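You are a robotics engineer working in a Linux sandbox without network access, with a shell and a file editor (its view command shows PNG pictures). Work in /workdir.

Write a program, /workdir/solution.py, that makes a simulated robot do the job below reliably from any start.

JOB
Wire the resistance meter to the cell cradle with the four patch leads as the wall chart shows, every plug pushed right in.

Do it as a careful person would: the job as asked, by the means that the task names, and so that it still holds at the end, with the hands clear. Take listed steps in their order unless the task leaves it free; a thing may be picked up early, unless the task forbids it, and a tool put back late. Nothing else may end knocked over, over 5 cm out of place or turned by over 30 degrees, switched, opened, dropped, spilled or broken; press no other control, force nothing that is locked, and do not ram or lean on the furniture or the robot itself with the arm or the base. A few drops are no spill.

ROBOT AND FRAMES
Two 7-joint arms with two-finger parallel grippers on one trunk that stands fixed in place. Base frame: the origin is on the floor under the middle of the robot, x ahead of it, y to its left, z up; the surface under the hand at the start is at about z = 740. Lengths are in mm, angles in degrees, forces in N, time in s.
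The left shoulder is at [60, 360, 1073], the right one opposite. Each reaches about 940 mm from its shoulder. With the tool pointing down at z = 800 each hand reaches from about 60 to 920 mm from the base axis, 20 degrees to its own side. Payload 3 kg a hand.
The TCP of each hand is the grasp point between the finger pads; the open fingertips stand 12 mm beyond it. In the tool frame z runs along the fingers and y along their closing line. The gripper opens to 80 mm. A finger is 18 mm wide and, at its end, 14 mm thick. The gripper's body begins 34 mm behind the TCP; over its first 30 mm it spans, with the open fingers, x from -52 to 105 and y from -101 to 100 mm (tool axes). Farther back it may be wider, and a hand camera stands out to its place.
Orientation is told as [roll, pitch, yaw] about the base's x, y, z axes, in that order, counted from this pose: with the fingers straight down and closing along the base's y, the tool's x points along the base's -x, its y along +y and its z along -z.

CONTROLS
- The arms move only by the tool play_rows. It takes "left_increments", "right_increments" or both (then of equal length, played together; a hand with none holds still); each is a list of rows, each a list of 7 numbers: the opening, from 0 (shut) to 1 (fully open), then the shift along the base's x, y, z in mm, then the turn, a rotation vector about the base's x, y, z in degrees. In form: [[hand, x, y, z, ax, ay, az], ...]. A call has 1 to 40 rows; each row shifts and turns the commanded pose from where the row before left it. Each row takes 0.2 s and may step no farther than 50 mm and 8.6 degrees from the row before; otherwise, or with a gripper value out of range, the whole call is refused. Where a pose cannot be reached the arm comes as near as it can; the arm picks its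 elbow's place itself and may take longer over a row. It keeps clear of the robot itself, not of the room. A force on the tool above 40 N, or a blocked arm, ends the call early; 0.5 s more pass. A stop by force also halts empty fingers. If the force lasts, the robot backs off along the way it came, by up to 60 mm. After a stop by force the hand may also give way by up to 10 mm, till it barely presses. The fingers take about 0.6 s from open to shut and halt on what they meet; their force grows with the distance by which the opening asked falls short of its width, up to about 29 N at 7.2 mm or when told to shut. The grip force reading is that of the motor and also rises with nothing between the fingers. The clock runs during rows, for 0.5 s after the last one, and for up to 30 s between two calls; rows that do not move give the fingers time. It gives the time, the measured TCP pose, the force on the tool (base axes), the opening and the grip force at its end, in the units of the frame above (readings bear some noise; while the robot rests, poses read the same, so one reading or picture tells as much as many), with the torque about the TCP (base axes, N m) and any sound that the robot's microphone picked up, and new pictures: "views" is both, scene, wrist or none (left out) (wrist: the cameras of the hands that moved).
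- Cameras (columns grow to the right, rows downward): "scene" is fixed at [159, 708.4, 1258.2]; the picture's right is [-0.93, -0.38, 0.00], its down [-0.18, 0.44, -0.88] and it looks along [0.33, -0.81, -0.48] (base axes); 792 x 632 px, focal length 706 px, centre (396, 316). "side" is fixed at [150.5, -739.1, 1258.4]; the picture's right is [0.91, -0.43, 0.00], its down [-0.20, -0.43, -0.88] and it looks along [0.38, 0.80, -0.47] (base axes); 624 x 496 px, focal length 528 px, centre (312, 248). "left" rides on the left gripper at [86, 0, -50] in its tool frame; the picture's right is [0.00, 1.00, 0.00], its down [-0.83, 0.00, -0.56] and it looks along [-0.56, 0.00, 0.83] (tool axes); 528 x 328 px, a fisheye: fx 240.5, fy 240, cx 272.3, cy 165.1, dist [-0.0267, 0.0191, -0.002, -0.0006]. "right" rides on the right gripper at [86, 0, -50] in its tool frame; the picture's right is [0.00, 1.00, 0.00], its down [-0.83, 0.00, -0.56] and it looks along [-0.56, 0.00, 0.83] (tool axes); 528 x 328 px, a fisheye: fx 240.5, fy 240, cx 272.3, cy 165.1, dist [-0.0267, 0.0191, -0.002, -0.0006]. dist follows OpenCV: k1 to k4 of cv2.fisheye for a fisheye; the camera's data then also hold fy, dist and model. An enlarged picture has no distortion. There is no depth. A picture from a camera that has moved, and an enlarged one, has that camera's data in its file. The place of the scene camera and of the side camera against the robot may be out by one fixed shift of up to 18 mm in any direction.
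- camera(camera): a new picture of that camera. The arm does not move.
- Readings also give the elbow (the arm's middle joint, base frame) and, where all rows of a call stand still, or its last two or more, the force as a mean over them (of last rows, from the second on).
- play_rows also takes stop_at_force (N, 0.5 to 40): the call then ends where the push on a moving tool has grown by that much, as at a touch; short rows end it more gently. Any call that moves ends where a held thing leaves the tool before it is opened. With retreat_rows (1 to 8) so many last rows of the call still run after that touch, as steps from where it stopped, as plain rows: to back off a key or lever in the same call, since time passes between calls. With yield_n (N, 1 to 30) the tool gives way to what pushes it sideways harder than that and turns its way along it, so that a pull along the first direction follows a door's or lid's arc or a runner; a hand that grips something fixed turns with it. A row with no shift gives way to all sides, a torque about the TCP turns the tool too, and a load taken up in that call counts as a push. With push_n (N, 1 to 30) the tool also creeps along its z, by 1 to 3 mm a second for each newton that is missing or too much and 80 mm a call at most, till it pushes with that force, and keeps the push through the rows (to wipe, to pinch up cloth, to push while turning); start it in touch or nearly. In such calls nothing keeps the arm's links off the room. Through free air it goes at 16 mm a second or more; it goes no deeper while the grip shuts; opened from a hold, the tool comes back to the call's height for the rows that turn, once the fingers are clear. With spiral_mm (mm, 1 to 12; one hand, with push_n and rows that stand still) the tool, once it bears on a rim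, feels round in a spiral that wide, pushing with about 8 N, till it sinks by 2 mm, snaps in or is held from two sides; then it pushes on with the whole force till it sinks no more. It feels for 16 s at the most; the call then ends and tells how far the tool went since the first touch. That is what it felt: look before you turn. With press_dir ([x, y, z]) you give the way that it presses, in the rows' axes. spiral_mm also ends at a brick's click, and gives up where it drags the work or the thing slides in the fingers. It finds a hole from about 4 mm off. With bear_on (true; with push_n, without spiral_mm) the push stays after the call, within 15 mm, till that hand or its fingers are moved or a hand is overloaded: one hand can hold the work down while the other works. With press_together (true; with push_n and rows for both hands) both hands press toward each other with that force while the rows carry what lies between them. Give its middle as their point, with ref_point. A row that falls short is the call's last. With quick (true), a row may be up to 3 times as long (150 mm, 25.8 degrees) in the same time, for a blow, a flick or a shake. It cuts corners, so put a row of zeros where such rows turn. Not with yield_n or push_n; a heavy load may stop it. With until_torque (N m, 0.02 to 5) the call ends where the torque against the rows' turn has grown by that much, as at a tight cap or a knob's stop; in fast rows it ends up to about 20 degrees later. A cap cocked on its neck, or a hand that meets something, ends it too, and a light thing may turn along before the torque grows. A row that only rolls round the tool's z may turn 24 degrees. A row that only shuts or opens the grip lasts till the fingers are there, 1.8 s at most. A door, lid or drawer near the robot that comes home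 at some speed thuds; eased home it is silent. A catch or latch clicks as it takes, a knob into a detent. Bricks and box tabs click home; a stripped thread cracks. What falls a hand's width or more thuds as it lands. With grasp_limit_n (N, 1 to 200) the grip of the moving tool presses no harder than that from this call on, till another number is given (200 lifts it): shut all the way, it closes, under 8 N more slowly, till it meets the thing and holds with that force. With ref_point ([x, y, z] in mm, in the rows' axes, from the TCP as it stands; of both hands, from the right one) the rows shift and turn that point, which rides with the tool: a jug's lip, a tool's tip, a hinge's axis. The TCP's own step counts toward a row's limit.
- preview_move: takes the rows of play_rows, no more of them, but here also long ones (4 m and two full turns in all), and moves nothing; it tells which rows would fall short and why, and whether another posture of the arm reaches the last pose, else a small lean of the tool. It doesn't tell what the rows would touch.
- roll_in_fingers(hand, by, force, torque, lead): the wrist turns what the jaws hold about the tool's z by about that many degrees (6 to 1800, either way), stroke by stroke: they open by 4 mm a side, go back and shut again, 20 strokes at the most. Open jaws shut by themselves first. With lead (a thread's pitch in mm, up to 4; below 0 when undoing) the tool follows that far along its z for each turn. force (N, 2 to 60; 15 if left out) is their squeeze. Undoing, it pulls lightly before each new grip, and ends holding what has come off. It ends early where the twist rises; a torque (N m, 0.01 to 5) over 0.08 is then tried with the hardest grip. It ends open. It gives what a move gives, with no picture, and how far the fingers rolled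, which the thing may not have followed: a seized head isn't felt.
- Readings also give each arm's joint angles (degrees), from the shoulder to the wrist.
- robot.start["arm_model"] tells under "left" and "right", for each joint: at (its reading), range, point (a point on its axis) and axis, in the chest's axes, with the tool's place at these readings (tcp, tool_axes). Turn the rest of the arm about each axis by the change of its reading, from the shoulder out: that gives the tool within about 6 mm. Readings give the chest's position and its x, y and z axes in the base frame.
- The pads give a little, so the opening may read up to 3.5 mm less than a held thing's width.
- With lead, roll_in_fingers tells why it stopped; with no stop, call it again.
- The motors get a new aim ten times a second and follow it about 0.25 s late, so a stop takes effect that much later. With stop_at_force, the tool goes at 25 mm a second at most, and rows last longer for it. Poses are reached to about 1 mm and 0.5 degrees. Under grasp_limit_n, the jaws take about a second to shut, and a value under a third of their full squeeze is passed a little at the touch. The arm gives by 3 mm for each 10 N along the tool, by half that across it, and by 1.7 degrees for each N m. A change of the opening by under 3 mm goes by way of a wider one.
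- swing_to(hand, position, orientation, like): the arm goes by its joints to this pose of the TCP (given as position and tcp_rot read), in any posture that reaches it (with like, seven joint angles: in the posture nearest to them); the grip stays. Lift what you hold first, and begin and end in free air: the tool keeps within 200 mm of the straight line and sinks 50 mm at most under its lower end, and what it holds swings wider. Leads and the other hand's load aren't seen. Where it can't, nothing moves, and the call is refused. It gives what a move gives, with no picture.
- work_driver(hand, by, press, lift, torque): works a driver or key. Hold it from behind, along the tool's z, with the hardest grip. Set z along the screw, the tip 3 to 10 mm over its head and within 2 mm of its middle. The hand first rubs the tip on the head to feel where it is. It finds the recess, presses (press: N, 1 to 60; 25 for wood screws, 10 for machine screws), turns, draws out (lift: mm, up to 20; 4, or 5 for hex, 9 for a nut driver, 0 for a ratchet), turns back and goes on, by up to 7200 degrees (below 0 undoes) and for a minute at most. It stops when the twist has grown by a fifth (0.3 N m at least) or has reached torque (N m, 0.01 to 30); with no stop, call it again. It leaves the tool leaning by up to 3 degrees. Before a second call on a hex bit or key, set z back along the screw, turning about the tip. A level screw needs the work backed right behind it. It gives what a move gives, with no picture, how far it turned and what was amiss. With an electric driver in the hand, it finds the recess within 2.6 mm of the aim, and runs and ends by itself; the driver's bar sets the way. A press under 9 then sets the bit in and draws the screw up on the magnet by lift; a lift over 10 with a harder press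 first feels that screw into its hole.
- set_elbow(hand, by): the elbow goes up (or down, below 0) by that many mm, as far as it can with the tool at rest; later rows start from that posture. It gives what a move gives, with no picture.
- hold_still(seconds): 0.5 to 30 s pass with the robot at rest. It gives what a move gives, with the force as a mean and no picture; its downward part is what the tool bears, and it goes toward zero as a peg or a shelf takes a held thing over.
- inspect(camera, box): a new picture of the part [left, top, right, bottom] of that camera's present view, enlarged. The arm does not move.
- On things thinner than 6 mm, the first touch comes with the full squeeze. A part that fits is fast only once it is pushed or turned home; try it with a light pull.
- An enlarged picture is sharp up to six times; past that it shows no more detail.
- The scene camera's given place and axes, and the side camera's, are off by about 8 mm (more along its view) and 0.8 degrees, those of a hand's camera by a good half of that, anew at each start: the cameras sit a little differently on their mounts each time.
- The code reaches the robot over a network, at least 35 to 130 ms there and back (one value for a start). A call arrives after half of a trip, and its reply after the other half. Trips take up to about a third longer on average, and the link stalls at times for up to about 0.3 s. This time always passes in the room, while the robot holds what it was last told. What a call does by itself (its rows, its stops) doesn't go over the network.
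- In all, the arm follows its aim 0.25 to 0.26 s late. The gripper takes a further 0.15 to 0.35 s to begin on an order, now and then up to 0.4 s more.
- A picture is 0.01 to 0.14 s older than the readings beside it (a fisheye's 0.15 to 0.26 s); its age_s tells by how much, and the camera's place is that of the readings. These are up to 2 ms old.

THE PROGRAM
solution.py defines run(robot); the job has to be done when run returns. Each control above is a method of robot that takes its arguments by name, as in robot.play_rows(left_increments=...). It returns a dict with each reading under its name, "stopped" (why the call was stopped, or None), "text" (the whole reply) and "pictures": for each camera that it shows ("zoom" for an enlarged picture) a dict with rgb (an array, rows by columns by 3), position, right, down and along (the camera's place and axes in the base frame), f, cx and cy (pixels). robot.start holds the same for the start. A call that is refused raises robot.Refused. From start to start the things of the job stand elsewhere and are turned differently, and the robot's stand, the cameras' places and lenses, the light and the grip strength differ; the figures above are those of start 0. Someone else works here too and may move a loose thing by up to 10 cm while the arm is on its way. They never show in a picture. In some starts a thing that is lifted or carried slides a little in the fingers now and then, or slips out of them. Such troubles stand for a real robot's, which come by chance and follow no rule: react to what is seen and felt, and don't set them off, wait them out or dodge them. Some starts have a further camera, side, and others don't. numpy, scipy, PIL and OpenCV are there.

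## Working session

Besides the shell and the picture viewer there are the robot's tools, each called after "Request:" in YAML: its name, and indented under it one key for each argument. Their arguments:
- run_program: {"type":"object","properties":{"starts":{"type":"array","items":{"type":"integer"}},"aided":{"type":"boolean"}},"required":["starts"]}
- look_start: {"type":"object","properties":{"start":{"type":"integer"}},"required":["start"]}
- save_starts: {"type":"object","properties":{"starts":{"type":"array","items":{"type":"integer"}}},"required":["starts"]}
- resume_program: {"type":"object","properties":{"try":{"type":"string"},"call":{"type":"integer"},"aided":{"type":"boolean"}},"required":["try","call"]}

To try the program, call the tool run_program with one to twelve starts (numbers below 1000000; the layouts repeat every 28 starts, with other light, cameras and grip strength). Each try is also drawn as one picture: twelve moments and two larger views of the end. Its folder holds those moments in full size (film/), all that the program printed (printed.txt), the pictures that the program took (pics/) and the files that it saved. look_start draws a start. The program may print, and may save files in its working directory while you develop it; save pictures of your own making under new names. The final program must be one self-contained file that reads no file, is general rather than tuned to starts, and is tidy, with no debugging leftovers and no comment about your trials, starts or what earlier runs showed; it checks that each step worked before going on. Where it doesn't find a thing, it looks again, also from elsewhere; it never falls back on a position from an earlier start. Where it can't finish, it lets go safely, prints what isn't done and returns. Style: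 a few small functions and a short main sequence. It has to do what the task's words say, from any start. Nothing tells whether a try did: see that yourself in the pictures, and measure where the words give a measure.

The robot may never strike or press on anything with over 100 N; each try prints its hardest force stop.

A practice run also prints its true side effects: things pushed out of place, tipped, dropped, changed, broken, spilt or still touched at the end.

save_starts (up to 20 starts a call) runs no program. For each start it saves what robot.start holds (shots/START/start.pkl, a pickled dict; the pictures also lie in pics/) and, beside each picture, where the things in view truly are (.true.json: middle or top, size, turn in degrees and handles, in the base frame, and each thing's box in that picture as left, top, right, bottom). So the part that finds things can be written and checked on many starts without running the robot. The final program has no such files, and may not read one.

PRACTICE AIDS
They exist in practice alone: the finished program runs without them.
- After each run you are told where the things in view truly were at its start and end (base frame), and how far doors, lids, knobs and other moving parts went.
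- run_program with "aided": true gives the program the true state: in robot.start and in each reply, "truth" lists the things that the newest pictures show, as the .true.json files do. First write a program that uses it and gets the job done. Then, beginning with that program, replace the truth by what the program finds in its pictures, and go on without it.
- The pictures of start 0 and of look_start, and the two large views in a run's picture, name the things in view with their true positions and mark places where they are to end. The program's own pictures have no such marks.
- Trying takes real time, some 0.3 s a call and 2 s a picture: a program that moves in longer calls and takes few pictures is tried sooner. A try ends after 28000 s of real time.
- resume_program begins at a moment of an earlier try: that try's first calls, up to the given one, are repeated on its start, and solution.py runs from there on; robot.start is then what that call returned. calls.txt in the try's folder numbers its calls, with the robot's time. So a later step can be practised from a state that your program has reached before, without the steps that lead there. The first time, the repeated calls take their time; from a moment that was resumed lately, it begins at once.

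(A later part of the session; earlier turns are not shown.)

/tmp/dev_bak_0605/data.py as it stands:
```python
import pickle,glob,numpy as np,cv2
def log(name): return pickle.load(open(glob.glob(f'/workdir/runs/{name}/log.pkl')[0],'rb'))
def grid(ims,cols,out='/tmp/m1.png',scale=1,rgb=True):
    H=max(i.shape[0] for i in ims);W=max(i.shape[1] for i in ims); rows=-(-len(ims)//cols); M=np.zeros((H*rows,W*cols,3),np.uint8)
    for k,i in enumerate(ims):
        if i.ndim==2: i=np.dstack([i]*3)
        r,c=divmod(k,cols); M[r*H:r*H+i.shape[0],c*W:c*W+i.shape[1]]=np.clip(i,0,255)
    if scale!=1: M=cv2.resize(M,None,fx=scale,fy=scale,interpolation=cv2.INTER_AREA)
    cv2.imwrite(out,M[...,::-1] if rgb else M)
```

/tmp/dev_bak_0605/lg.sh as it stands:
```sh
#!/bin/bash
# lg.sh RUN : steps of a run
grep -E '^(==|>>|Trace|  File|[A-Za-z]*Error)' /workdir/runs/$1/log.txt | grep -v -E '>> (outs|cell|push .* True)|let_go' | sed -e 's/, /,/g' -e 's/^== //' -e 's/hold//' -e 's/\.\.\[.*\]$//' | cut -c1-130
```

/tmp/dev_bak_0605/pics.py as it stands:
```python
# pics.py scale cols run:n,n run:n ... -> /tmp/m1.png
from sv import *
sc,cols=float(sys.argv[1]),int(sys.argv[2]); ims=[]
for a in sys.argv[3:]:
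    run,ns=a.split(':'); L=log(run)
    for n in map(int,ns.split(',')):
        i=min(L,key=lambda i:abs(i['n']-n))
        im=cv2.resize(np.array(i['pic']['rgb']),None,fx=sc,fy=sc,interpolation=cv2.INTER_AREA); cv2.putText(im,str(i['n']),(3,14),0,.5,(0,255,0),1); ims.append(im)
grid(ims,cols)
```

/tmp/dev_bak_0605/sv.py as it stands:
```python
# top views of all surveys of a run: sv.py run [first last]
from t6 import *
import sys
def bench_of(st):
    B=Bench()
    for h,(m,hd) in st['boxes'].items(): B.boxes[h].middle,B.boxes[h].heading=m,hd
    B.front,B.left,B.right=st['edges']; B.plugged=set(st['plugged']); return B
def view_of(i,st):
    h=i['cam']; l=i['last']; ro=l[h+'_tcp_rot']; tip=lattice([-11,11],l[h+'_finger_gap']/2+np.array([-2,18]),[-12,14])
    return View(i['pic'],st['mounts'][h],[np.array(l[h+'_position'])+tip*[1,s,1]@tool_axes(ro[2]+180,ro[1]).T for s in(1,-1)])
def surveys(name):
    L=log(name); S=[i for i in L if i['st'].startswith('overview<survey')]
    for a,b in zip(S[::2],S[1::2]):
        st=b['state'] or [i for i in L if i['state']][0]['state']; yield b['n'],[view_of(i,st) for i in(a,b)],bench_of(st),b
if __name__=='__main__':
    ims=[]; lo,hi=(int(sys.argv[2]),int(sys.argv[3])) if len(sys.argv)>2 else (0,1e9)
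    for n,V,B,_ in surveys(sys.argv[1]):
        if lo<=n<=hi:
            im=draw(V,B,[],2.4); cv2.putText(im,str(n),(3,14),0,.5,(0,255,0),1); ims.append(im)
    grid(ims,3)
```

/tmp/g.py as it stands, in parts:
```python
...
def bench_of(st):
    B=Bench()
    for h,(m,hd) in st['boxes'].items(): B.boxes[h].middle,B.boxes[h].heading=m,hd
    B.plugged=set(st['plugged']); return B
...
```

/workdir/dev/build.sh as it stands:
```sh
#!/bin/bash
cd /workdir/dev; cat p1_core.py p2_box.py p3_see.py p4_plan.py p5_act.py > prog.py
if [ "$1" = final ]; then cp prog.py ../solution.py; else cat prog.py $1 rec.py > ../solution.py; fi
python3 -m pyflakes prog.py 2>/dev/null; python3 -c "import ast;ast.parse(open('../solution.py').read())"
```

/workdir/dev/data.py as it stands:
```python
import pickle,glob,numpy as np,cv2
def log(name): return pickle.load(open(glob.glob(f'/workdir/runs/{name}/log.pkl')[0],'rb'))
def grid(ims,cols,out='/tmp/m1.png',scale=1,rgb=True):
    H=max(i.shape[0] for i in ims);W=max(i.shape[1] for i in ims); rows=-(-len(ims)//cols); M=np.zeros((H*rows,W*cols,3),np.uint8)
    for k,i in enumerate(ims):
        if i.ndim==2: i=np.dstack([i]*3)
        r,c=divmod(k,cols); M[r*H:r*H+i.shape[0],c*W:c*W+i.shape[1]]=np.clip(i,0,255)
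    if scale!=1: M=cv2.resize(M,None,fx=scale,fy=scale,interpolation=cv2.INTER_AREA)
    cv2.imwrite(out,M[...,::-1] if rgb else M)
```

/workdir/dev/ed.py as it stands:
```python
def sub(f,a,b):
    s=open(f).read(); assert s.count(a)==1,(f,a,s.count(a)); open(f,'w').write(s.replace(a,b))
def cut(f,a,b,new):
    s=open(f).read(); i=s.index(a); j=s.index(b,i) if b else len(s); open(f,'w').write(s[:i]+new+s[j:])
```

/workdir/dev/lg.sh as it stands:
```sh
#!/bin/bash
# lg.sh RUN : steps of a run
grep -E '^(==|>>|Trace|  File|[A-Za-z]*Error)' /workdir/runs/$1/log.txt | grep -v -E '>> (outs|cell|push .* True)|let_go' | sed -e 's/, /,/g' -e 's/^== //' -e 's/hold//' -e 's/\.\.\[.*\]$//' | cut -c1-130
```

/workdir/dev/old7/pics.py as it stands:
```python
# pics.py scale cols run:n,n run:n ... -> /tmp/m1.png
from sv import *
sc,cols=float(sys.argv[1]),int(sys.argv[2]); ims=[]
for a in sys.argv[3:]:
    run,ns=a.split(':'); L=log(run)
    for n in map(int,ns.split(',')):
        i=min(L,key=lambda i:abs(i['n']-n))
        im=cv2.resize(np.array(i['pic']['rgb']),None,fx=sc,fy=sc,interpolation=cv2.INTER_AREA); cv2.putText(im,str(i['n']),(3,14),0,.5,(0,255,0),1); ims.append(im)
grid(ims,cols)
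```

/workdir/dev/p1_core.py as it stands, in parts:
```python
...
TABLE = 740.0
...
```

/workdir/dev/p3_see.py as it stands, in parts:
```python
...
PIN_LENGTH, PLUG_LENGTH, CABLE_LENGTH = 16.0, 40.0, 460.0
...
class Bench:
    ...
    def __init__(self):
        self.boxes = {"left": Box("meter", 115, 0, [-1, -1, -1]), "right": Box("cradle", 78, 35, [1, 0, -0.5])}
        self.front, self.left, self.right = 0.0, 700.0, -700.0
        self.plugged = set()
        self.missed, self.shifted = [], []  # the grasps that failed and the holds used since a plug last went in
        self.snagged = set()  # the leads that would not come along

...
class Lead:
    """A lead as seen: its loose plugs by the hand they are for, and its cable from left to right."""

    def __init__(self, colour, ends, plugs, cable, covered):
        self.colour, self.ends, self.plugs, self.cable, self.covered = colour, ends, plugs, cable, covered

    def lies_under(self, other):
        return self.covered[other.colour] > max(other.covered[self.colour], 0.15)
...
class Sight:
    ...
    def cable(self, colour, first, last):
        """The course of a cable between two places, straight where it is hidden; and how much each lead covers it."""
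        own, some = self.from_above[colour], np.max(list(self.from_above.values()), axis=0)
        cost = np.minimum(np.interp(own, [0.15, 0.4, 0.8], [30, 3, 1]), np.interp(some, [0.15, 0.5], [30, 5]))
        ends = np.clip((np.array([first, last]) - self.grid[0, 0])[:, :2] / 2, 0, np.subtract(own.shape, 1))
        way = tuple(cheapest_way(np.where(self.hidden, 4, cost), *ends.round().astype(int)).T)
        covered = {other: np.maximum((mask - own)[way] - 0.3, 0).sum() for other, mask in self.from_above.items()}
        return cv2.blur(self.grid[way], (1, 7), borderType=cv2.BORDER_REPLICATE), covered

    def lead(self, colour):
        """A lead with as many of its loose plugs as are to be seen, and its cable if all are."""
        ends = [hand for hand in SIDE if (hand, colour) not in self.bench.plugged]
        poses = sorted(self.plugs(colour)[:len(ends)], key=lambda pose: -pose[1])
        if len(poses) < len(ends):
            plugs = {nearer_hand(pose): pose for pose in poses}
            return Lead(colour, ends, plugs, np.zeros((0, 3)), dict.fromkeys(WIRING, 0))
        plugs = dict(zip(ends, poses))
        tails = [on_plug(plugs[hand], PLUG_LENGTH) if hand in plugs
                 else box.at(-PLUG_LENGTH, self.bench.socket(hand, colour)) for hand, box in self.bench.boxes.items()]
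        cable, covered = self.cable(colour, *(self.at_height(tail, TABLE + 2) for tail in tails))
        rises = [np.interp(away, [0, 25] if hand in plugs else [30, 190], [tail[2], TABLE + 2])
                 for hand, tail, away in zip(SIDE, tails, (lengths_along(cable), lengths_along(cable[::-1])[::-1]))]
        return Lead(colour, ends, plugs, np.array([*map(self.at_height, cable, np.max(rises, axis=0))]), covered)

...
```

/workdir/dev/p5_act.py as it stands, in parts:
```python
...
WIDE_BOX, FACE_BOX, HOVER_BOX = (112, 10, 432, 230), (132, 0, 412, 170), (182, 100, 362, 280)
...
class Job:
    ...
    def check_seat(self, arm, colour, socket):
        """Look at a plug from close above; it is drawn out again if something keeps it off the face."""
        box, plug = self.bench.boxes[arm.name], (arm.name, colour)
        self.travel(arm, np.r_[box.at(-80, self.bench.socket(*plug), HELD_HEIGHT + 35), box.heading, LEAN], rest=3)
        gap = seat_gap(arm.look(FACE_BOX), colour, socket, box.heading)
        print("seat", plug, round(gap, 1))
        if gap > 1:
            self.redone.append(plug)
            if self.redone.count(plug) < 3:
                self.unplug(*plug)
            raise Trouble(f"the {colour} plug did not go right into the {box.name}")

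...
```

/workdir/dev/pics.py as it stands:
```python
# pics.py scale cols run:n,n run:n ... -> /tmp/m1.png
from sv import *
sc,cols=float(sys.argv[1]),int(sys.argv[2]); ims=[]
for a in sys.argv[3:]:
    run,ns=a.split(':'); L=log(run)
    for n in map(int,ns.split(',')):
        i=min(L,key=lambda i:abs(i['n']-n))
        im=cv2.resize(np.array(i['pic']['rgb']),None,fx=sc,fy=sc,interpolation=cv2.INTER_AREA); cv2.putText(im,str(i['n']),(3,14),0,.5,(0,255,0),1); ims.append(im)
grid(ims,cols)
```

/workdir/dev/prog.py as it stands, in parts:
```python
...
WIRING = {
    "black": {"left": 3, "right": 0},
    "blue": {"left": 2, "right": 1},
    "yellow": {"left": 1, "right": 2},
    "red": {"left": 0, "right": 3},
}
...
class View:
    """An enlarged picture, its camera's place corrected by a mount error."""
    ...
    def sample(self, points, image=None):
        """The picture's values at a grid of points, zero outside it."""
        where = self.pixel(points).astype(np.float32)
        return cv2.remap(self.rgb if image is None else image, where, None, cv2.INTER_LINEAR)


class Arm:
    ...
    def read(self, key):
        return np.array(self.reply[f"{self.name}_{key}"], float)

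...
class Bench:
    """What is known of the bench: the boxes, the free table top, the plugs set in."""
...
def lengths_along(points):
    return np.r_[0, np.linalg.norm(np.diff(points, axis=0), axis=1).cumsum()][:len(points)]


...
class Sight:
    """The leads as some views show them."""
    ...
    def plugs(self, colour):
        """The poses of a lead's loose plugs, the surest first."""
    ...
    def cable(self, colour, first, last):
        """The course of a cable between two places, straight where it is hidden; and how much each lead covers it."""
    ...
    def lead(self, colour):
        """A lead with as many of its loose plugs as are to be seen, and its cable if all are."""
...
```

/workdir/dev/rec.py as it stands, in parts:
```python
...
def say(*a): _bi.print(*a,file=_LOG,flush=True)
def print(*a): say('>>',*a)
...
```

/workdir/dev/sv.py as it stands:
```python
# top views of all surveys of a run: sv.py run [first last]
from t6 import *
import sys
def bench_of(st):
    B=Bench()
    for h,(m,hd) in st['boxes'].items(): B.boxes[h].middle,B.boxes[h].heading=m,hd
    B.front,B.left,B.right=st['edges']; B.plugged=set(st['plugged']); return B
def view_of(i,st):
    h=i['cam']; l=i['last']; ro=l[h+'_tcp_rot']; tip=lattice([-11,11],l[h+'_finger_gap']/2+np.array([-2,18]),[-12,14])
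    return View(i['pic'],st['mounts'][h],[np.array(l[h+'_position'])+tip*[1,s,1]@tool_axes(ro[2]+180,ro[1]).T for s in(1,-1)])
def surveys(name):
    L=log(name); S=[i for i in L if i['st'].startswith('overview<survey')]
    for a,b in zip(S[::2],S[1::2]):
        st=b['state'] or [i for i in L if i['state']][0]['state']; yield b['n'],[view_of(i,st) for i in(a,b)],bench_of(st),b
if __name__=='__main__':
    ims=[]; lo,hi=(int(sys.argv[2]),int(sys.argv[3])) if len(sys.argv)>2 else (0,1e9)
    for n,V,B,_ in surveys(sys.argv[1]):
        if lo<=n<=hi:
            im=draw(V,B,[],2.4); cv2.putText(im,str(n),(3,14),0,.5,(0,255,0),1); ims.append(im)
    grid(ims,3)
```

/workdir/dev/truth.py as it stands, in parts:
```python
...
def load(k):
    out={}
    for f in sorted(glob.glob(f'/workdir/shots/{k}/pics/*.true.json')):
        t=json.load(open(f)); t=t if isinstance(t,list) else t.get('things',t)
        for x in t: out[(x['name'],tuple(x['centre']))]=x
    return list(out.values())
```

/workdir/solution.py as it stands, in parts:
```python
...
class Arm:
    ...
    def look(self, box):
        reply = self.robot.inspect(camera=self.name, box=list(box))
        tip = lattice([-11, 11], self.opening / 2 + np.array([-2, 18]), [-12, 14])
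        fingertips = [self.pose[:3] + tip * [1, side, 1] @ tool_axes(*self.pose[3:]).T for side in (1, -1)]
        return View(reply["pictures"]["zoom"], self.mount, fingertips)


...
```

```bash
cd /workdir/dev; ./lg.sh 051_start245 | uniq -c | cut -c1-125; grep -E 'pic' ../runs/051_start245/log.txt | awk '{printf "%s:%s ",$1,substr($4,1,6)}'
```

```text
      1 #38 plug_in (black,right,[477,-269,757,-86,34],s=0,o60) False
      1 >> seat ('right','black') -2.2
      1 #65 plug_in (black,left,[445,229,757,108,34],s=0,o20) False
      1 >> seat ('left','black') -1.2
      1 #90 shift_plug (red,right,[473,-132,754,-96,0],s=13,o76) [418,-77,794,-100,0]
      1 #109 plug_in (red,left,[559,363,757,85,34],s=0,o20) False
      1 >> seat ('left','red') 0.0
      1 #137 plug_in (red,right,[421,-74,757,-103,34],s=0,o20) False
      1 >> the fingers were stopped above the red lead
      1 #149 shift_plug (red,right,[423,-86,756,-101,15],s=13,o20) [438,-182,796,-100,15]
      1 >> the fingers were stopped above the red lead
      1 #161 plug_in (red,right,[424,-82,757,-102,34],s=0,o20) False
      1 >> the fingers were stopped above the red lead
      1 #173 shift_plug (red,right,[422,-92,756,-101,15],s=13,o20) [438,-182,796,-100,15]
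      1 >> the fingers were stopped above the red lead
      1 #185 shift_plug (red,right,[423,-92,757,-100,30],s=13,o20) [438,-182,797,-100,30]
      1 >> the fingers were stopped above the red lead
      1 #196 shift_plug (red,right,[423,-92,754,-100,0],s=13,o20) [438,-182,794,-100,0]
      1 >> the fingers were stopped above the red lead
      1 #208 shift_plug (red,right,[423,-92,756,-102,-15],s=13,o20) [438,-182,796,-100,-15]
      1 >> the fingers were stopped above the red lead
      1 #219 shift_plug (red,right,[422,-92,755,-101,8],s=13,o20) [438,-182,795,-100,8]
      1 >> the fingers were stopped above the red lead
      1 #230 shift_plug (red,right,[422,-100,756,-100,15],s=5,o20) [437,-190,796,-100,15]
      1 >> the fingers were stopped above the red lead
      1 #242 shift_plug (red,right,[422,-100,757,-100,30],s=5,o20) [437,-190,797,-100,30]
      1 >> the fingers were stopped above the red lead
      1 #254 shift_plug (red,right,[423,-99,754,-102,0],s=5,o20) [437,-190,794,-100,0]
      1 >> the fingers were stopped above the red lead
      1 #266 shift_plug (red,right,[422,-99,756,-101,-15],s=5,o20) [437,-190,796,-100,-15]
      1 >> the fingers were stopped above the red lead
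      1 #277 shift_plug (red,right,[423,-99,755,-100,8],s=5,o20) [437,-190,795,-100,8]
      1 >> the fingers were stopped above the red lead
      1 #288 plug_in (red,right,[428,-73,757,-98,34],s=0,o20) False
      1 #308 press_again right red 3
      1 >> seat ('right','red') 1.8
      1 #319 unplug right red
      1 >> the red plug did not go right into the cradle
      1 #335 plug_in (red,right,[433,-253,757,-83,34],s=0,o20) False
      1 >> a plug does not go into the cradle
      1 #362 unplug left red
      1 #377 plug_in (red,left,[438,243,757,55,34],s=0,o20) False
      1 >> seat ('left','red') 0.2
      1 #401 plug_in (red,right,[422,-193,757,-163,34],s=0,o20) False
      1 >> seat ('right','red') -0.2
      1 #428 shift_plug (blue,right,[569,-292,755,-85,8],s=527,o20) [416,245,1275,-90,-36]
      1 #450 plug_in (blue,left,[429,246,757,92,34],s=0,o20) False
      1 >> seat ('left','blue') 0.2
      1 #474 plug_in (blue,right,[404,-241,757,-70,34],s=0,o20) False
      1 >> seat ('right','blue') -0.5
      1 #499 shift_plug (yellow,left,[465,366,756,93,15],s=527,o20) [426,-125,1276,90,-29]
      1 #522 plug_in (yellow,left,[420,362,757,84,34],s=0,o20) False
      1 >> seat ('left','yellow') 0.2
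      1 #549 plug_in (yellow,right,[430,-99,757,-92,34],s=0,o32) False
      1 >> seat ('right','yellow') -0.5
#3:overvi #4:overvi #7:overvi #8:overvi #11:overvi #12:overvi #16:spot_m #19:sight_ #21:sight_ #23:sight_ #25:sight_ #28:sight_ #30:sight_ #32:sight_ #34:sight_ #37:overvi #38:overvi #42:look_c #50:plug_i #60:check_ #64:overvi #65:overvi #68:look_c #76:plug_i #86:check_ #89:overvi #90:overvi #93:look_c #108:overvi #109:overvi #112:look_c #121:plug_i #132:check_ #136:overvi #137:overvi #140:look_c #148:overvi #149:overvi #152:look_c #160:overvi #161:overvi #164:look_c #172:overvi #173:overvi #176:look_c #184:overvi #185:overvi #188:look_c #195:overvi #196:overvi #199:look_c #207:overvi #208:overvi #218:overvi #219:overvi #222:look_c #229:overvi #230:overvi #233:look_c #241:overvi #242:overvi #245:look_c #253:overvi #254:overvi #257:look_c #265:overvi #266:overvi #276:overvi #277:overvi #280:look_c #287:overvi #288:overvi #291:look_c #299:plug_i #319:check_ #334:overvi #335:overvi #338:look_c #346:plug_i #361:overvi #362:overvi #376:overvi #377:overvi #380:look_c #388:plug_i #397:check_ #400:overvi #401:overvi #404:look_c #413:plug_i #423:check_ #427:overvi #428:overvi #431:look_c #443:lay_do #449:overvi #450:overvi #453:look_c #461:plug_i #470:check_ #473:overvi #474:overvi #477:look_c #485:plug_i #495:check_ #498:overvi #499:overvi #502:look_c #514:lay_do #521:overvi #522:overvi #525:look_c #533:plug_i #545:check_ #548:overvi #549:overvi #552:look_c #560:plug_i #570:check_ #574:overvi #575:overvi 
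```

```bash
cd /workdir/dev; python3 pics.py 0.62 4 051_start245:137,140,149,152,288,291,299,319,335,338,346,362; sed -n '/^== #137/,/^== #161/p' ../runs/051_start245/log.txt | sed 's/ q\[[^]]*\] e[0-9]*//' | cut -c1-130 | grep -v overview
```

```text
== #137 plug_in hold(red,right,[421, -74, 757, -103, 34],s=0,o20) False
#138 t318 l [400.0,609.7,948.4] h60 l20 F[0,0,0] g80.2 work_with<take<plug_in  
#139 t322 r [418.4,-73.8,810.9] h-103 l34 F[0,0,0] g59.8 travel<take<plug_in  
#140 pic right look_closely<take<plug_in
#141 t326 r [420.7,-77.3,771.3] h-102 l34 F[0,0,0] g19.9 take<plug_in  
#142 t327 r [422.8,-77.5,771.4] h-102 l34 F[0,0,0] g19.9 take<plug_in  
#143 t329 r [423.6,-76.4,764.2] h-102 l34 F[1,1,2] g20.0 take<plug_in  STOP  F changed by as much as was asked; the commanded pose
>> the fingers were stopped above the red lead
== #143 let_go
#144 t330 r [422.8,-76.5,764.4] h-102 l34 F[0,0,2] g20.0 grip<let_go  
#145 t331 r [421.8,-75.6,814.1] h-102 l34 F[0,0,0] g19.7 let_go  
== #149 shift_plug hold(red,right,[423, -86, 756, -101, 15],s=13,o20) [438, -182, 796, -100, 15]..[438, -182, 756, -100, 15]
#150 t344 l [400.0,608.8,944.9] h60 l20 F[0,0,0] g80.2 work_with<take<shift_plug  
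#151 t348 r [421.6,-84.6,812.2] h-101 l15 F[0,0,0] g60.1 travel<take<shift_plug  
#152 pic right look_closely<take<shift_plug
#153 t351 r [424.4,-85.6,772.8] h-100 l15 F[0,0,0] g19.9 take<shift_plug  
#154 t352 r [425.4,-86.6,770.2] h-100 l15 F[0,0,0] g19.9 take<shift_plug  
#155 t354 r [425.7,-86.9,765.6] h-100 l15 F[0,1,2] g19.9 take<shift_plug  STOP  F changed by as much as was asked; the commanded p
>> the fingers were stopped above the red lead
== #155 let_go
#156 t355 r [425.3,-87.2,765.9] h-100 l15 F[2,0,2] g20.0 grip<let_go  
#157 t356 r [423.5,-87.1,816.4] h-100 l15 F[0,0,0] g20.0 let_go  
== #161 plug_in hold(red,right,[424, -82, 757, -102, 34],s=0,o20) False
```

View /tmp/m1.png

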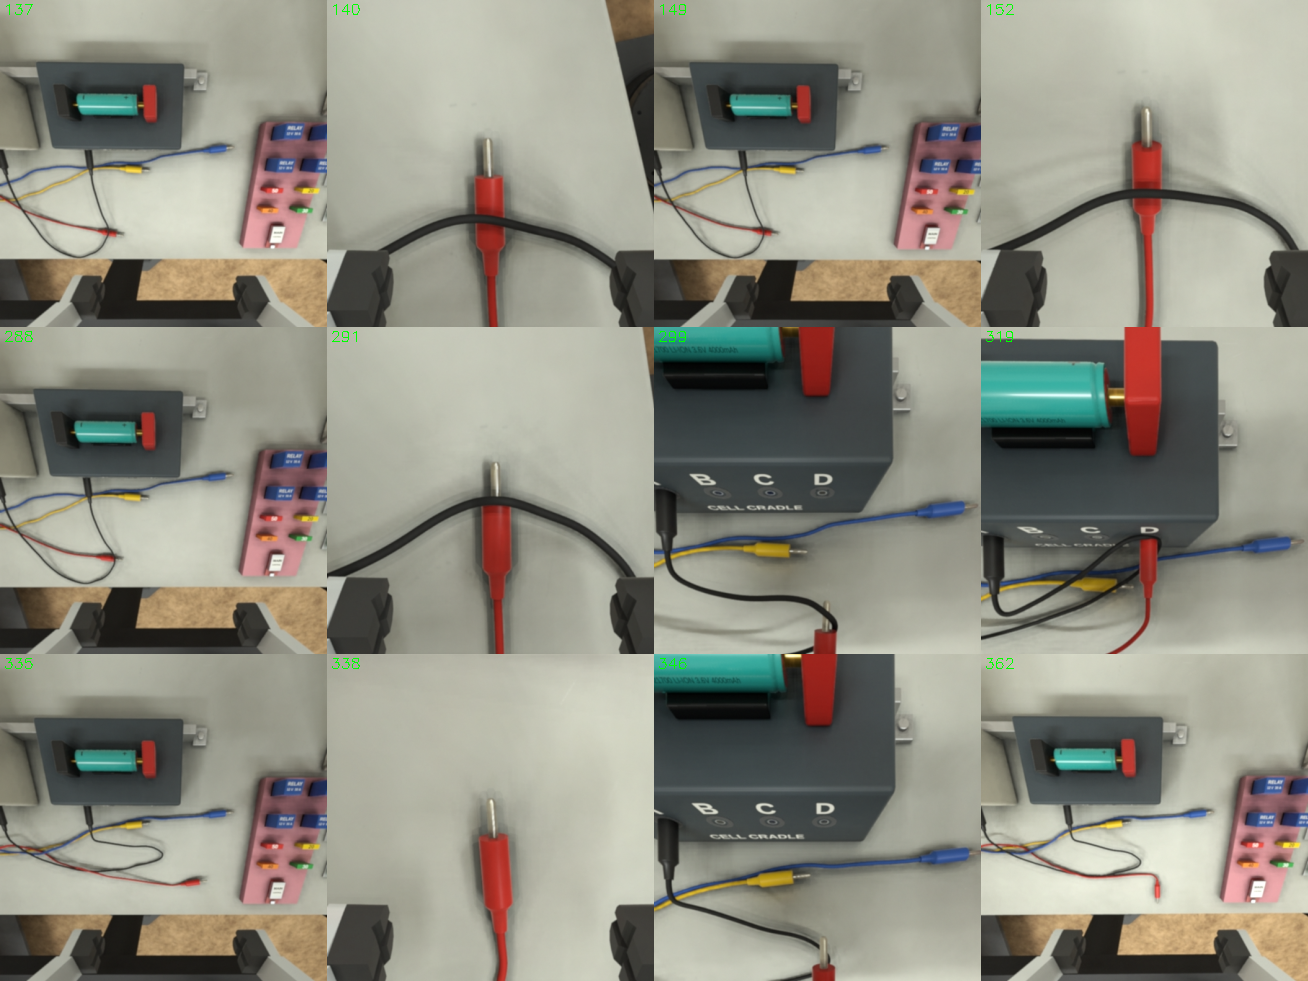

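```bash
cd /workdir/dev; cat > /tmp/tr.py <<'E'
import sys; sys.path.insert(0,'/workdir/dev'); sys.path.insert(0,'/tmp')
from prog import *
from data import log,grid
from g import bench_of
def sight(L,n):
    P=[i for i in L if i['n'] in (n-1,n)]; st=P[-1]['state']; B=bench_of(st); B.front,B.left,B.right=st['edges']
    return Sight([View(i['pic'],st['mounts'][i['cam']]) for i in P],B)
def draw(S,c,lead):
    im=np.dstack([np.clip(S.from_above[c],0,1)*255]*3); im[S.hidden]=(0,0,70); im=cv2.resize(im,None,fx=2,fy=2,interpolation=cv2.INTER_NEAREST)
    for p in lead.cable[::3]: x,y=(p[:2]-S.grid[0,0,:2]).astype(int); cv2.circle(im,(int(y),int(x)),1,(0,255,0),-1)
    return np.ascontiguousarray(im[::-1,::-1][:,250:950])
if __name__=='__main__':
    L=log(sys.argv[1]); ims=[]
    for n in map(int,sys.argv[2].split(',')):
        S=sight(L,n); l=S.lead('black'); print(n,round(lengths_along(l.cable)[-1])); ims.append(draw(S,'black',l))
    grid(ims,2)
E
python3 /tmp/tr.py 051_start245 90,137,288,335
```

```text
90 193
137 153
288 150
335 165
```

View /tmp/m1.png

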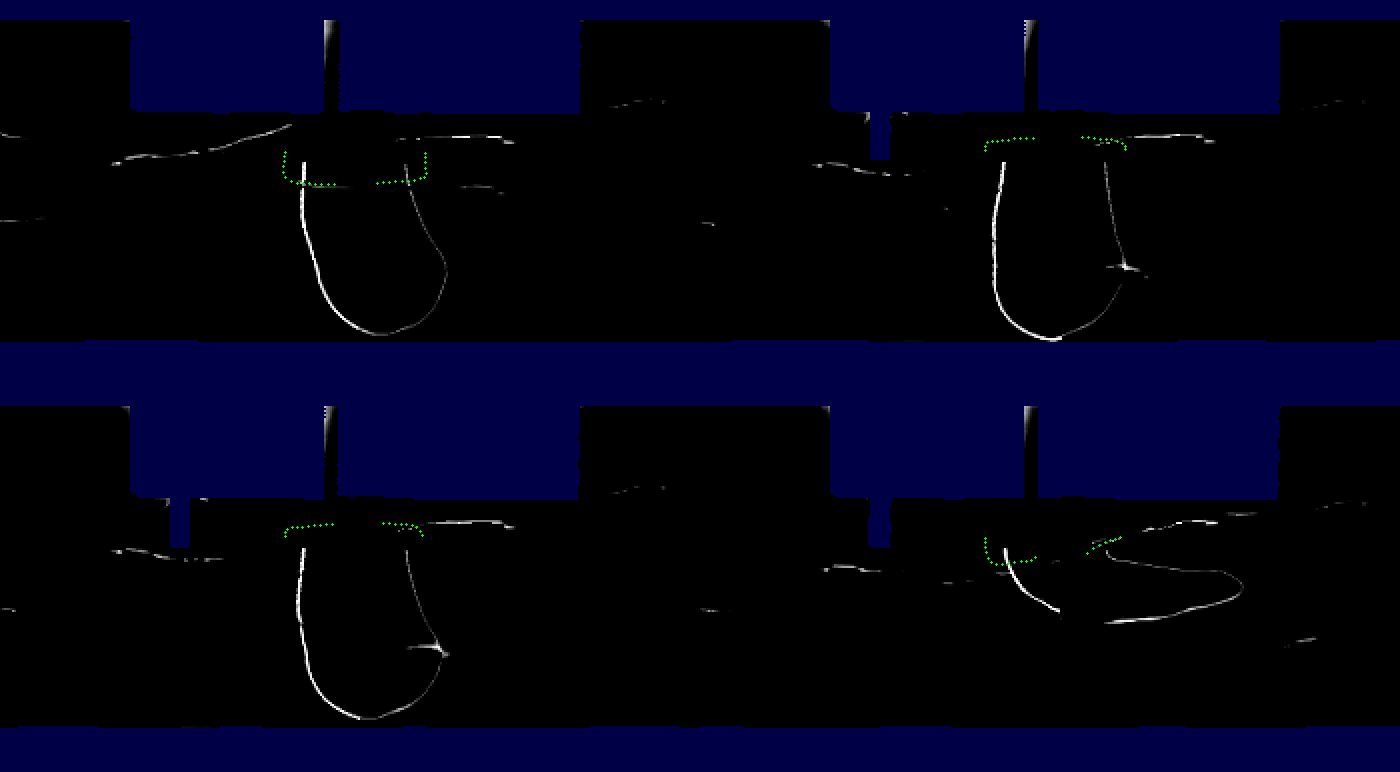

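```bash
cd /workdir/dev; nproc; cat > /tmp/tr2.py <<'E'
import sys,glob,pickle,os; sys.path.insert(0,'/workdir/dev'); sys.path.insert(0,'/tmp')
from prog import *
from g import bench_of
def one(run):
    L=pickle.load(open(run+'/log.pkl','rb')); R=[]
    for a,b in zip(L,L[1:]):
        if a['st']==b['st']=='overview<survey' and a['cam']=='left' and b['n']==a['n']+1:
            st=b['state']; B=bench_of(st); B.front,B.left,B.right=st['edges']
            S=Sight([View(i['pic'],st['mounts'][i['cam']]) for i in (a,b)],B)
            pl={c:S.plugs(c) for c in WIRING}
            R.append(dict(run=os.path.basename(run),n=b['n'],st=st,pics=[a['pic'],b['pic']],plugs=pl))
    return R[::2]
if __name__=='__main__':
    from multiprocessing import Pool
    with Pool(2) as P: R=sum(P.map(one,sorted(glob.glob('/workdir/runs/051_*')+glob.glob('/workdir/runs/045_*'))),[])
    pickle.dump(R,open('/tmp/sv.pkl','wb')); print(len(R))
E
time python3 /tmp/tr2.py
cat > /tmp/tr3.py <<'E'
import sys,pickle,importlib; sys.path.insert(0,'/workdir/dev'); sys.path.insert(0,'/tmp')
import numpy as np
M=importlib.import_module(sys.argv[1])
def sight(r):
    st=r['st']; B=M.Bench()
    for h,(m,hd) in st['boxes'].items(): B.boxes[h].middle,B.boxes[h].heading=m,hd
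    B.plugged=set(st['plugged']); B.front,B.left,B.right=st['edges']
    S=M.Sight([M.View(p,st['mounts'][h]) for p,h in zip(r['pics'],M.SIDE)],B); S.plugs=lambda c:r['plugs'][c]; return S
R=pickle.load(open('/tmp/sv.pkl','rb'))
def one(k):
    S=sight(R[k]); out=[]
    for c in M.WIRING:
        l=S.lead(c)
        if len(l.cable): out.append((k,c,len(l.ends),M.lengths_along(l.cable)[-1],l.cable,l.covered))
    return out
if __name__=='__main__':
    from multiprocessing import Pool
    with Pool(2) as P: O=sum(P.map(one,range(len(R))),[])
    pickle.dump(O,open(f'/tmp/tr_{sys.argv[1]}.pkl','wb'))
    for c in M.WIRING:
        print(c,[(e,len(v),'short',int((v<400).sum()),'long',int((v>530).sum()),round(np.median(v))) for e in (2,1,0) for v in [np.array([o[3] for o in O if o[1]==c and o[2]==e])]])
E
cp prog.py /tmp/v0.py; time python3 /tmp/tr3.py v0
```

```text
2
189
black [(2, 52, 'short', 0, 'long', 0, 464), (1, 14, 'short', 3, 'long', 0, 441), (0, 114, 'short', 79, 'long', 0, 187)]
blue [(2, 134, 'short', 1, 'long', 0, 467), (1, 12, 'short', 2, 'long', 0, 453), (0, 37, 'short', 12, 'long', 0, 462)]
yellow [(2, 63, 'short', 0, 'long', 0, 466), (1, 8, 'short', 0, 'long', 0, 457), (0, 118, 'short', 2, 'long', 0, 463)]
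red [(2, 89, 'short', 0, 'long', 0, 466), (1, 23, 'short', 8, 'long', 0, 457), (0, 77, 'short', 0, 'long', 0, 460)]
real	2m39.800s
user	4m41.294s
sys	0m5.687s

real	0m52.026s
user	1m31.611s
sys	0m6.253s
```

```bash
cd /tmp; python3 - <<'E'
s=open('v0.py').read()
a='cost = np.minimum(np.interp(own, [0.15, 0.4, 0.8], [30, 3, 1]), np.interp(some, [0.15, 0.5], [30, 5]))'
b='np.where(self.hidden, 4, cost)'
assert a in s and b in s
open('v1.py','w').write(s.replace(a,'cost = np.minimum(np.interp(own, [0.05, 0.2, 0.8], [120, 3, 1]), np.interp(some, [0.15, 0.5], [120, 20]))').replace(b,'np.where(self.hidden, 16, cost)'))
open('v2.py','w').write(s.replace(a,'cost = np.minimum(np.interp(own, [0.05, 0.2, 0.8], [240, 4, 1]), np.interp(some, [0.15, 0.5], [240, 40]))').replace(b,'np.where(self.hidden, 32, cost)'))
E
python3 tr3.py v1; python3 tr3.py v2
```

```text
black [(2, 52, 'short', 0, 'long', 0, 464), (1, 14, 'short', 3, 'long', 0, 441), (0, 114, 'short', 61, 'long', 1, 318)]
blue [(2, 134, 'short', 1, 'long', 0, 467), (1, 12, 'short', 2, 'long', 0, 453), (0, 37, 'short', 10, 'long', 1, 463)]
yellow [(2, 63, 'short', 0, 'long', 0, 466), (1, 8, 'short', 0, 'long', 0, 457), (0, 118, 'short', 1, 'long', 0, 463)]
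red [(2, 89, 'short', 0, 'long', 0, 466), (1, 23, 'short', 8, 'long', 0, 457), (0, 77, 'short', 0, 'long', 0, 460)]
black [(2, 52, 'short', 0, 'long', 0, 464), (1, 14, 'short', 3, 'long', 0, 441), (0, 114, 'short', 59, 'long', 2, 357)]
blue [(2, 134, 'short', 1, 'long', 0, 467), (1, 12, 'short', 2, 'long', 0, 453), (0, 37, 'short', 10, 'long', 1, 463)]
yellow [(2, 63, 'short', 0, 'long', 0, 466), (1, 8, 'short', 0, 'long', 0, 457), (0, 118, 'short', 1, 'long', 0, 463)]
red [(2, 89, 'short', 0, 'long', 0, 466), (1, 23, 'short', 8, 'long', 0, 457), (0, 77, 'short', 0, 'long', 0, 459)]
```

```bash
cd /tmp; cat > tr4.py <<'E'
import sys; sys.path.insert(0,'/tmp')
from tr3 import *
import cv2
from data import grid
O=pickle.load(open(f'/tmp/tr_{sys.argv[1]}.pkl','rb'))
bad=[o for o in O if (o[3]<400 or o[3]>530) and o[1] in sys.argv[2].split(',')]; seen=set(); ims=[]
for k,c,e,n,cab,_ in bad:
    if (R[k]['run'],c) in seen: continue
    seen.add((R[k]['run'],c)); S=sight(R[k]); G=S.grid
    near=np.argmin([np.linalg.norm(G-v.origin,axis=-1) for v in S.views],0)[...,None]
    im=np.where(near,S.views[1].sample(G),S.views[0].sample(G)); im[S.hidden]*=.5
    m=np.dstack([np.clip(S.from_above[c],0,1)*255]*3)
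    for p in cab[::3]:
        x,y=((p[:2]-G[0,0,:2])/2).round().astype(int); m[x,y]=(0,255,0)
    y0=int((S.bench.boxes['left'].middle[1]-120+560)/2); x1=int((S.bench.boxes['left'].middle[0]+20-G[0,0,0])/2)
    t=np.hstack([a[max(x1-145,0):x1,y0-85:y0+85][::-1,::-1] for a in (im,m)]); t=np.ascontiguousarray(t); cv2.putText(t,f'{k} {c} {n:.0f}',(172,10),0,.35,(255,255,0),1); ims.append(t)
    if len(ims)==16: break
grid(ims,4)
E
python3 tr4.py v2 black
```

```text
(no output)
```

View /tmp/m1.png

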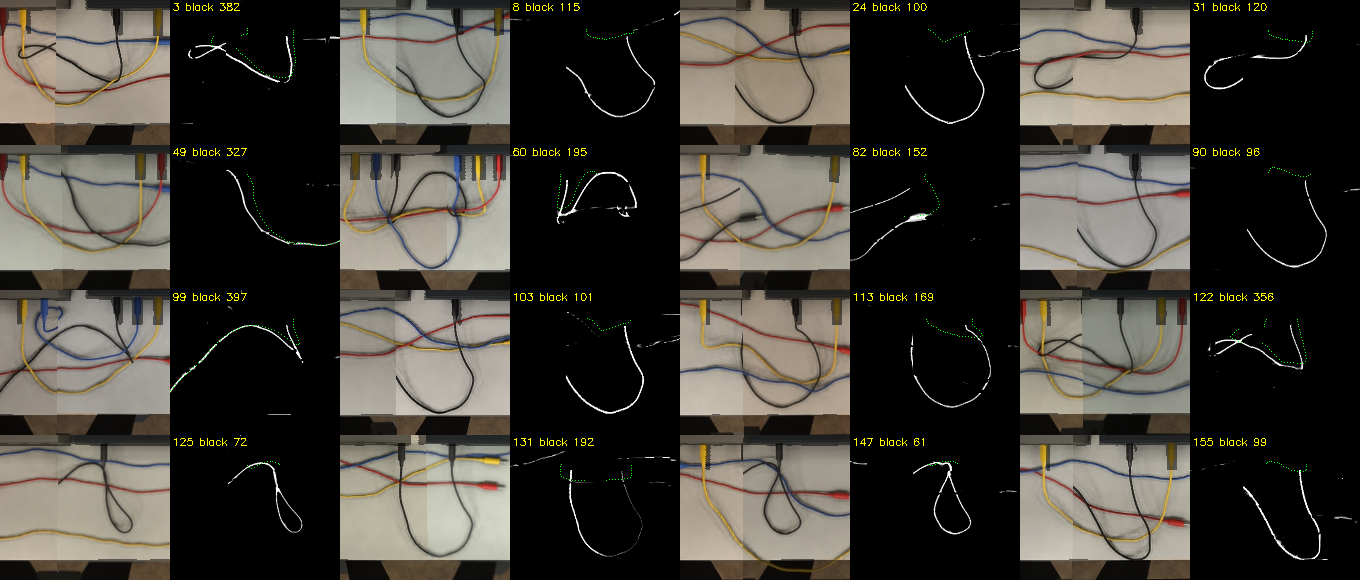

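```bash
cd /workdir/dev; PYTHONPATH=.:$PYTHONPATH python3 - <<'E'
from ed import *
sub('p5_act.py','''        gap = seat_gap(arm.look(FACE_BOX), colour, socket, box.heading)
        print("seat", plug, round(gap, 1))
        if gap > 1:
''','''        if seat_gap(arm.look(FACE_BOX), colour, socket, box.heading) > 1:
''')
open('rec.py','a').write('''_sg=seat_gap
def seat_gap(*a):
    g=_sg(*a); say('>> seat',a[1],g); return g
''')
E
./build.sh final; cp ../solution.py final2.py; mkdir -p old9; cp p?_*.py old9/; awk 'length>120' ../solution.py | wc -l
```

```text
0
```

Request:
run_program:
  starts: [225]

```text
start 225: the program ran to its end; ended at 803 s after 299 calls; force stops 0; side effects: none; picture: runs/052_start225/film.png
truly, at the start (base frame, mm): red patch lead middle [426.0, 15.0, 743.0]; red banana plug middle [396.0, 271.0, 746.0], turned 6.0 degrees; red banana plug middle [476.0, -237.0, 746.0], turned 17.0 degrees; yellow patch lead middle [287.0, 1.0, 742.0]; yellow banana plug middle [279.0, 259.0, 746.0], turned 1.0 degrees; yellow banana plug middle [291.0, -259.0, 746.0], turned 1.0 degrees; blue patch lead middle [455.0, -98.0, 742.0]; blue banana plug middle [461.0, 161.0, 746.0], turned -2.0 degrees; blue banana plug middle [445.0, -357.0, 746.0], turned -2.0 degrees; black patch lead middle [323.0, -83.0, 742.0]; black banana plug middle [293.0, 174.0, 746.0], turned 9.0 degrees; black banana plug middle [349.0, -341.0, 746.0], turned 6.0 degrees; cell cradle middle [535.0, -180.0, 795.0], turned -90.0 degrees; resistance meter middle [535.0, 70.0, 797.0], turned -90.0 degrees; blue relay middle [513.0, -443.0, 773.0], turned -90.0 degrees; blue relay middle [463.0, -443.0, 773.0], turned -90.0 degrees
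truly, at the end (base frame, mm): red patch lead middle [375.0, -64.0, 764.0]; red banana plug middle [474.0, 124.0, 785.0], turned -90.0 degrees; red banana plug middle [475.0, -234.0, 785.0], turned -90.0 degrees; yellow patch lead middle [358.0, -65.0, 756.0]; yellow banana plug middle [474.0, 88.0, 785.0], turned -88.0 degrees; yellow banana plug middle [474.0, -198.0, 785.0], turned 92.0 degrees; blue patch lead middle [349.0, -68.0, 761.0]; blue banana plug middle [474.0, 52.0, 785.0], turned 90.0 degrees; blue banana plug middle [474.0, -162.0, 785.0], turned 90.0 degrees; black patch lead middle [349.0, -83.0, 757.0]; black banana plug middle [474.0, 16.0, 785.0], turned -90.0 degrees; black banana plug middle [474.0, -126.0, 785.0], turned 91.0 degrees; cell cradle middle [536.0, -180.0, 795.0], turned -90.0 degrees; resistance meter middle [535.0, 70.0, 797.0], turned -90.0 degrees; red blade fuse middle [420.0, -443.0, 765.0], turned -90.0 degrees; orange blade fuse middle [383.0, -443.0, 765.0], turned -90.0 degrees
```

```bash
cd /workdir/dev; md5sum ../solution.py final2.py; cat ../runs/052_start225/printed.txt | head; grep -n 'body()\|\.cable\b\|Lead(' p?_*.py | cut -c1-150
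```

```text
806aabfc8ad4348e8f711caa8209f798  ../solution.py
806aabfc8ad4348e8f711caa8209f798  final2.py
p3_see.py:200:        self.colour, self.ends, self.plugs, self.cable, self.covered = colour, ends, plugs, cable, covered
p3_see.py:207:        parts = [np.c_[self.cable[:, :2], np.full(len(self.cable), 2.0), self.cable[:, 2] + 2 - TABLE]]
p3_see.py:270:            return Lead(colour, ends, plugs, np.zeros((0, 3)), dict.fromkeys(WIRING, 0))
p3_see.py:274:        cable, covered = self.cable(colour, *(self.at_height(tail, TABLE + 2) for tail in tails))
p3_see.py:277:        return Lead(colour, ends, plugs, np.array([*map(self.at_height, cable, np.max(rises, axis=0))]), covered)
p4_plan.py:79:    offset = lead.cable - box.middle
p4_plan.py:114:        self.others = np.concatenate([other.body() for other in leads if other is not lead])
p4_plan.py:134:        cables = np.r_[self.others, self.lead.body()[:len(self.lead.cable)]]
p4_plan.py:169:        cable = self.lead.cable[::SIDE[end]]
```

```bash
cd /workdir/dev; cat > /tmp/e.py <<'E'
from ed import *
sub('p3_see.py','''    def __init__(self, colour, ends, plugs, cable, covered):
        self.colour, self.ends, self.plugs, self.cable, self.covered = colour, ends, plugs, cable, covered
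''','''    def __init__(self, colour, ends, plugs, cable, covered):
        self.colour, self.ends, self.plugs, self.cable, self.covered = colour, ends, plugs, cable, covered
        self.loops = np.zeros((0, 3))  # places of the cable that its course has cut short
''')
sub('p3_see.py','''        parts = [np.c_[self.cable[:, :2], np.full(len(self.cable), 2.0), self.cable[:, 2] + 2 - TABLE]]
''','''        cable = np.r_[self.cable, self.loops]
        parts = [np.c_[cable[:, :2], np.full(len(cable), 2.0), cable[:, 2] + 2 - TABLE]]
''')
sub('p3_see.py','''    def lead(self, colour):
''','''    def stretches(self, colour):
        """The places where a stretch of this colour shows, clear of the other leads and their shadows."""
        others = np.max([mask for other, mask in self.from_above.items() if other != colour], axis=0)
        own = (self.from_above[colour] > 0.1) & (cv2.dilate(others, np.ones((5, 5))) < 0.3)
        _, labels, stats, _ = cv2.connectedComponentsWithStats(np.uint8(own))
        return self.grid[own & (stats[:, [cv2.CC_STAT_WIDTH, cv2.CC_STAT_HEIGHT]].max(1) > 8)[labels]]

    def lead(self, colour):
''')
sub('p3_see.py','''        return Lead(colour, ends, plugs, np.array([*map(self.at_height, cable, np.max(rises, axis=0))]), covered)
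''','''        lead = Lead(colour, ends, plugs, np.array([*map(self.at_height, cable, np.max(rises, axis=0))]), covered)
        if lengths_along(lead.cable)[-1] < 0.87 * CABLE_LENGTH:
            lead.loops = self.stretches(colour)
        return lead
''')
E
PYTHONPATH=.:$PYTHONPATH python3 /tmp/e.py; cat p1_core.py p2_box.py p3_see.py p4_plan.py p5_act.py > /tmp/v3.py; cd /tmp; cp tr_v0.pkl tr_v3.pkl
sed -e 's/    for p in cab\[::3\]:/    for p in S.lead(c).loops:\n        x,y=((p[:2]-G[0,0,:2])\/2).round().astype(int); m[x,y]=(255,0,255)\n    for p in cab[::3]:/' -e 's/y0-85:y0+85/y0-110:y0+110/' -e 's/(172,10)/(222,10)/' -e 's/grid(ims,4)/grid(ims,3)/' -e 's/==16/==21/' tr4.py > tr5.py; python3 tr5.py v3 black,red,blue
```

```text
(no output)
```

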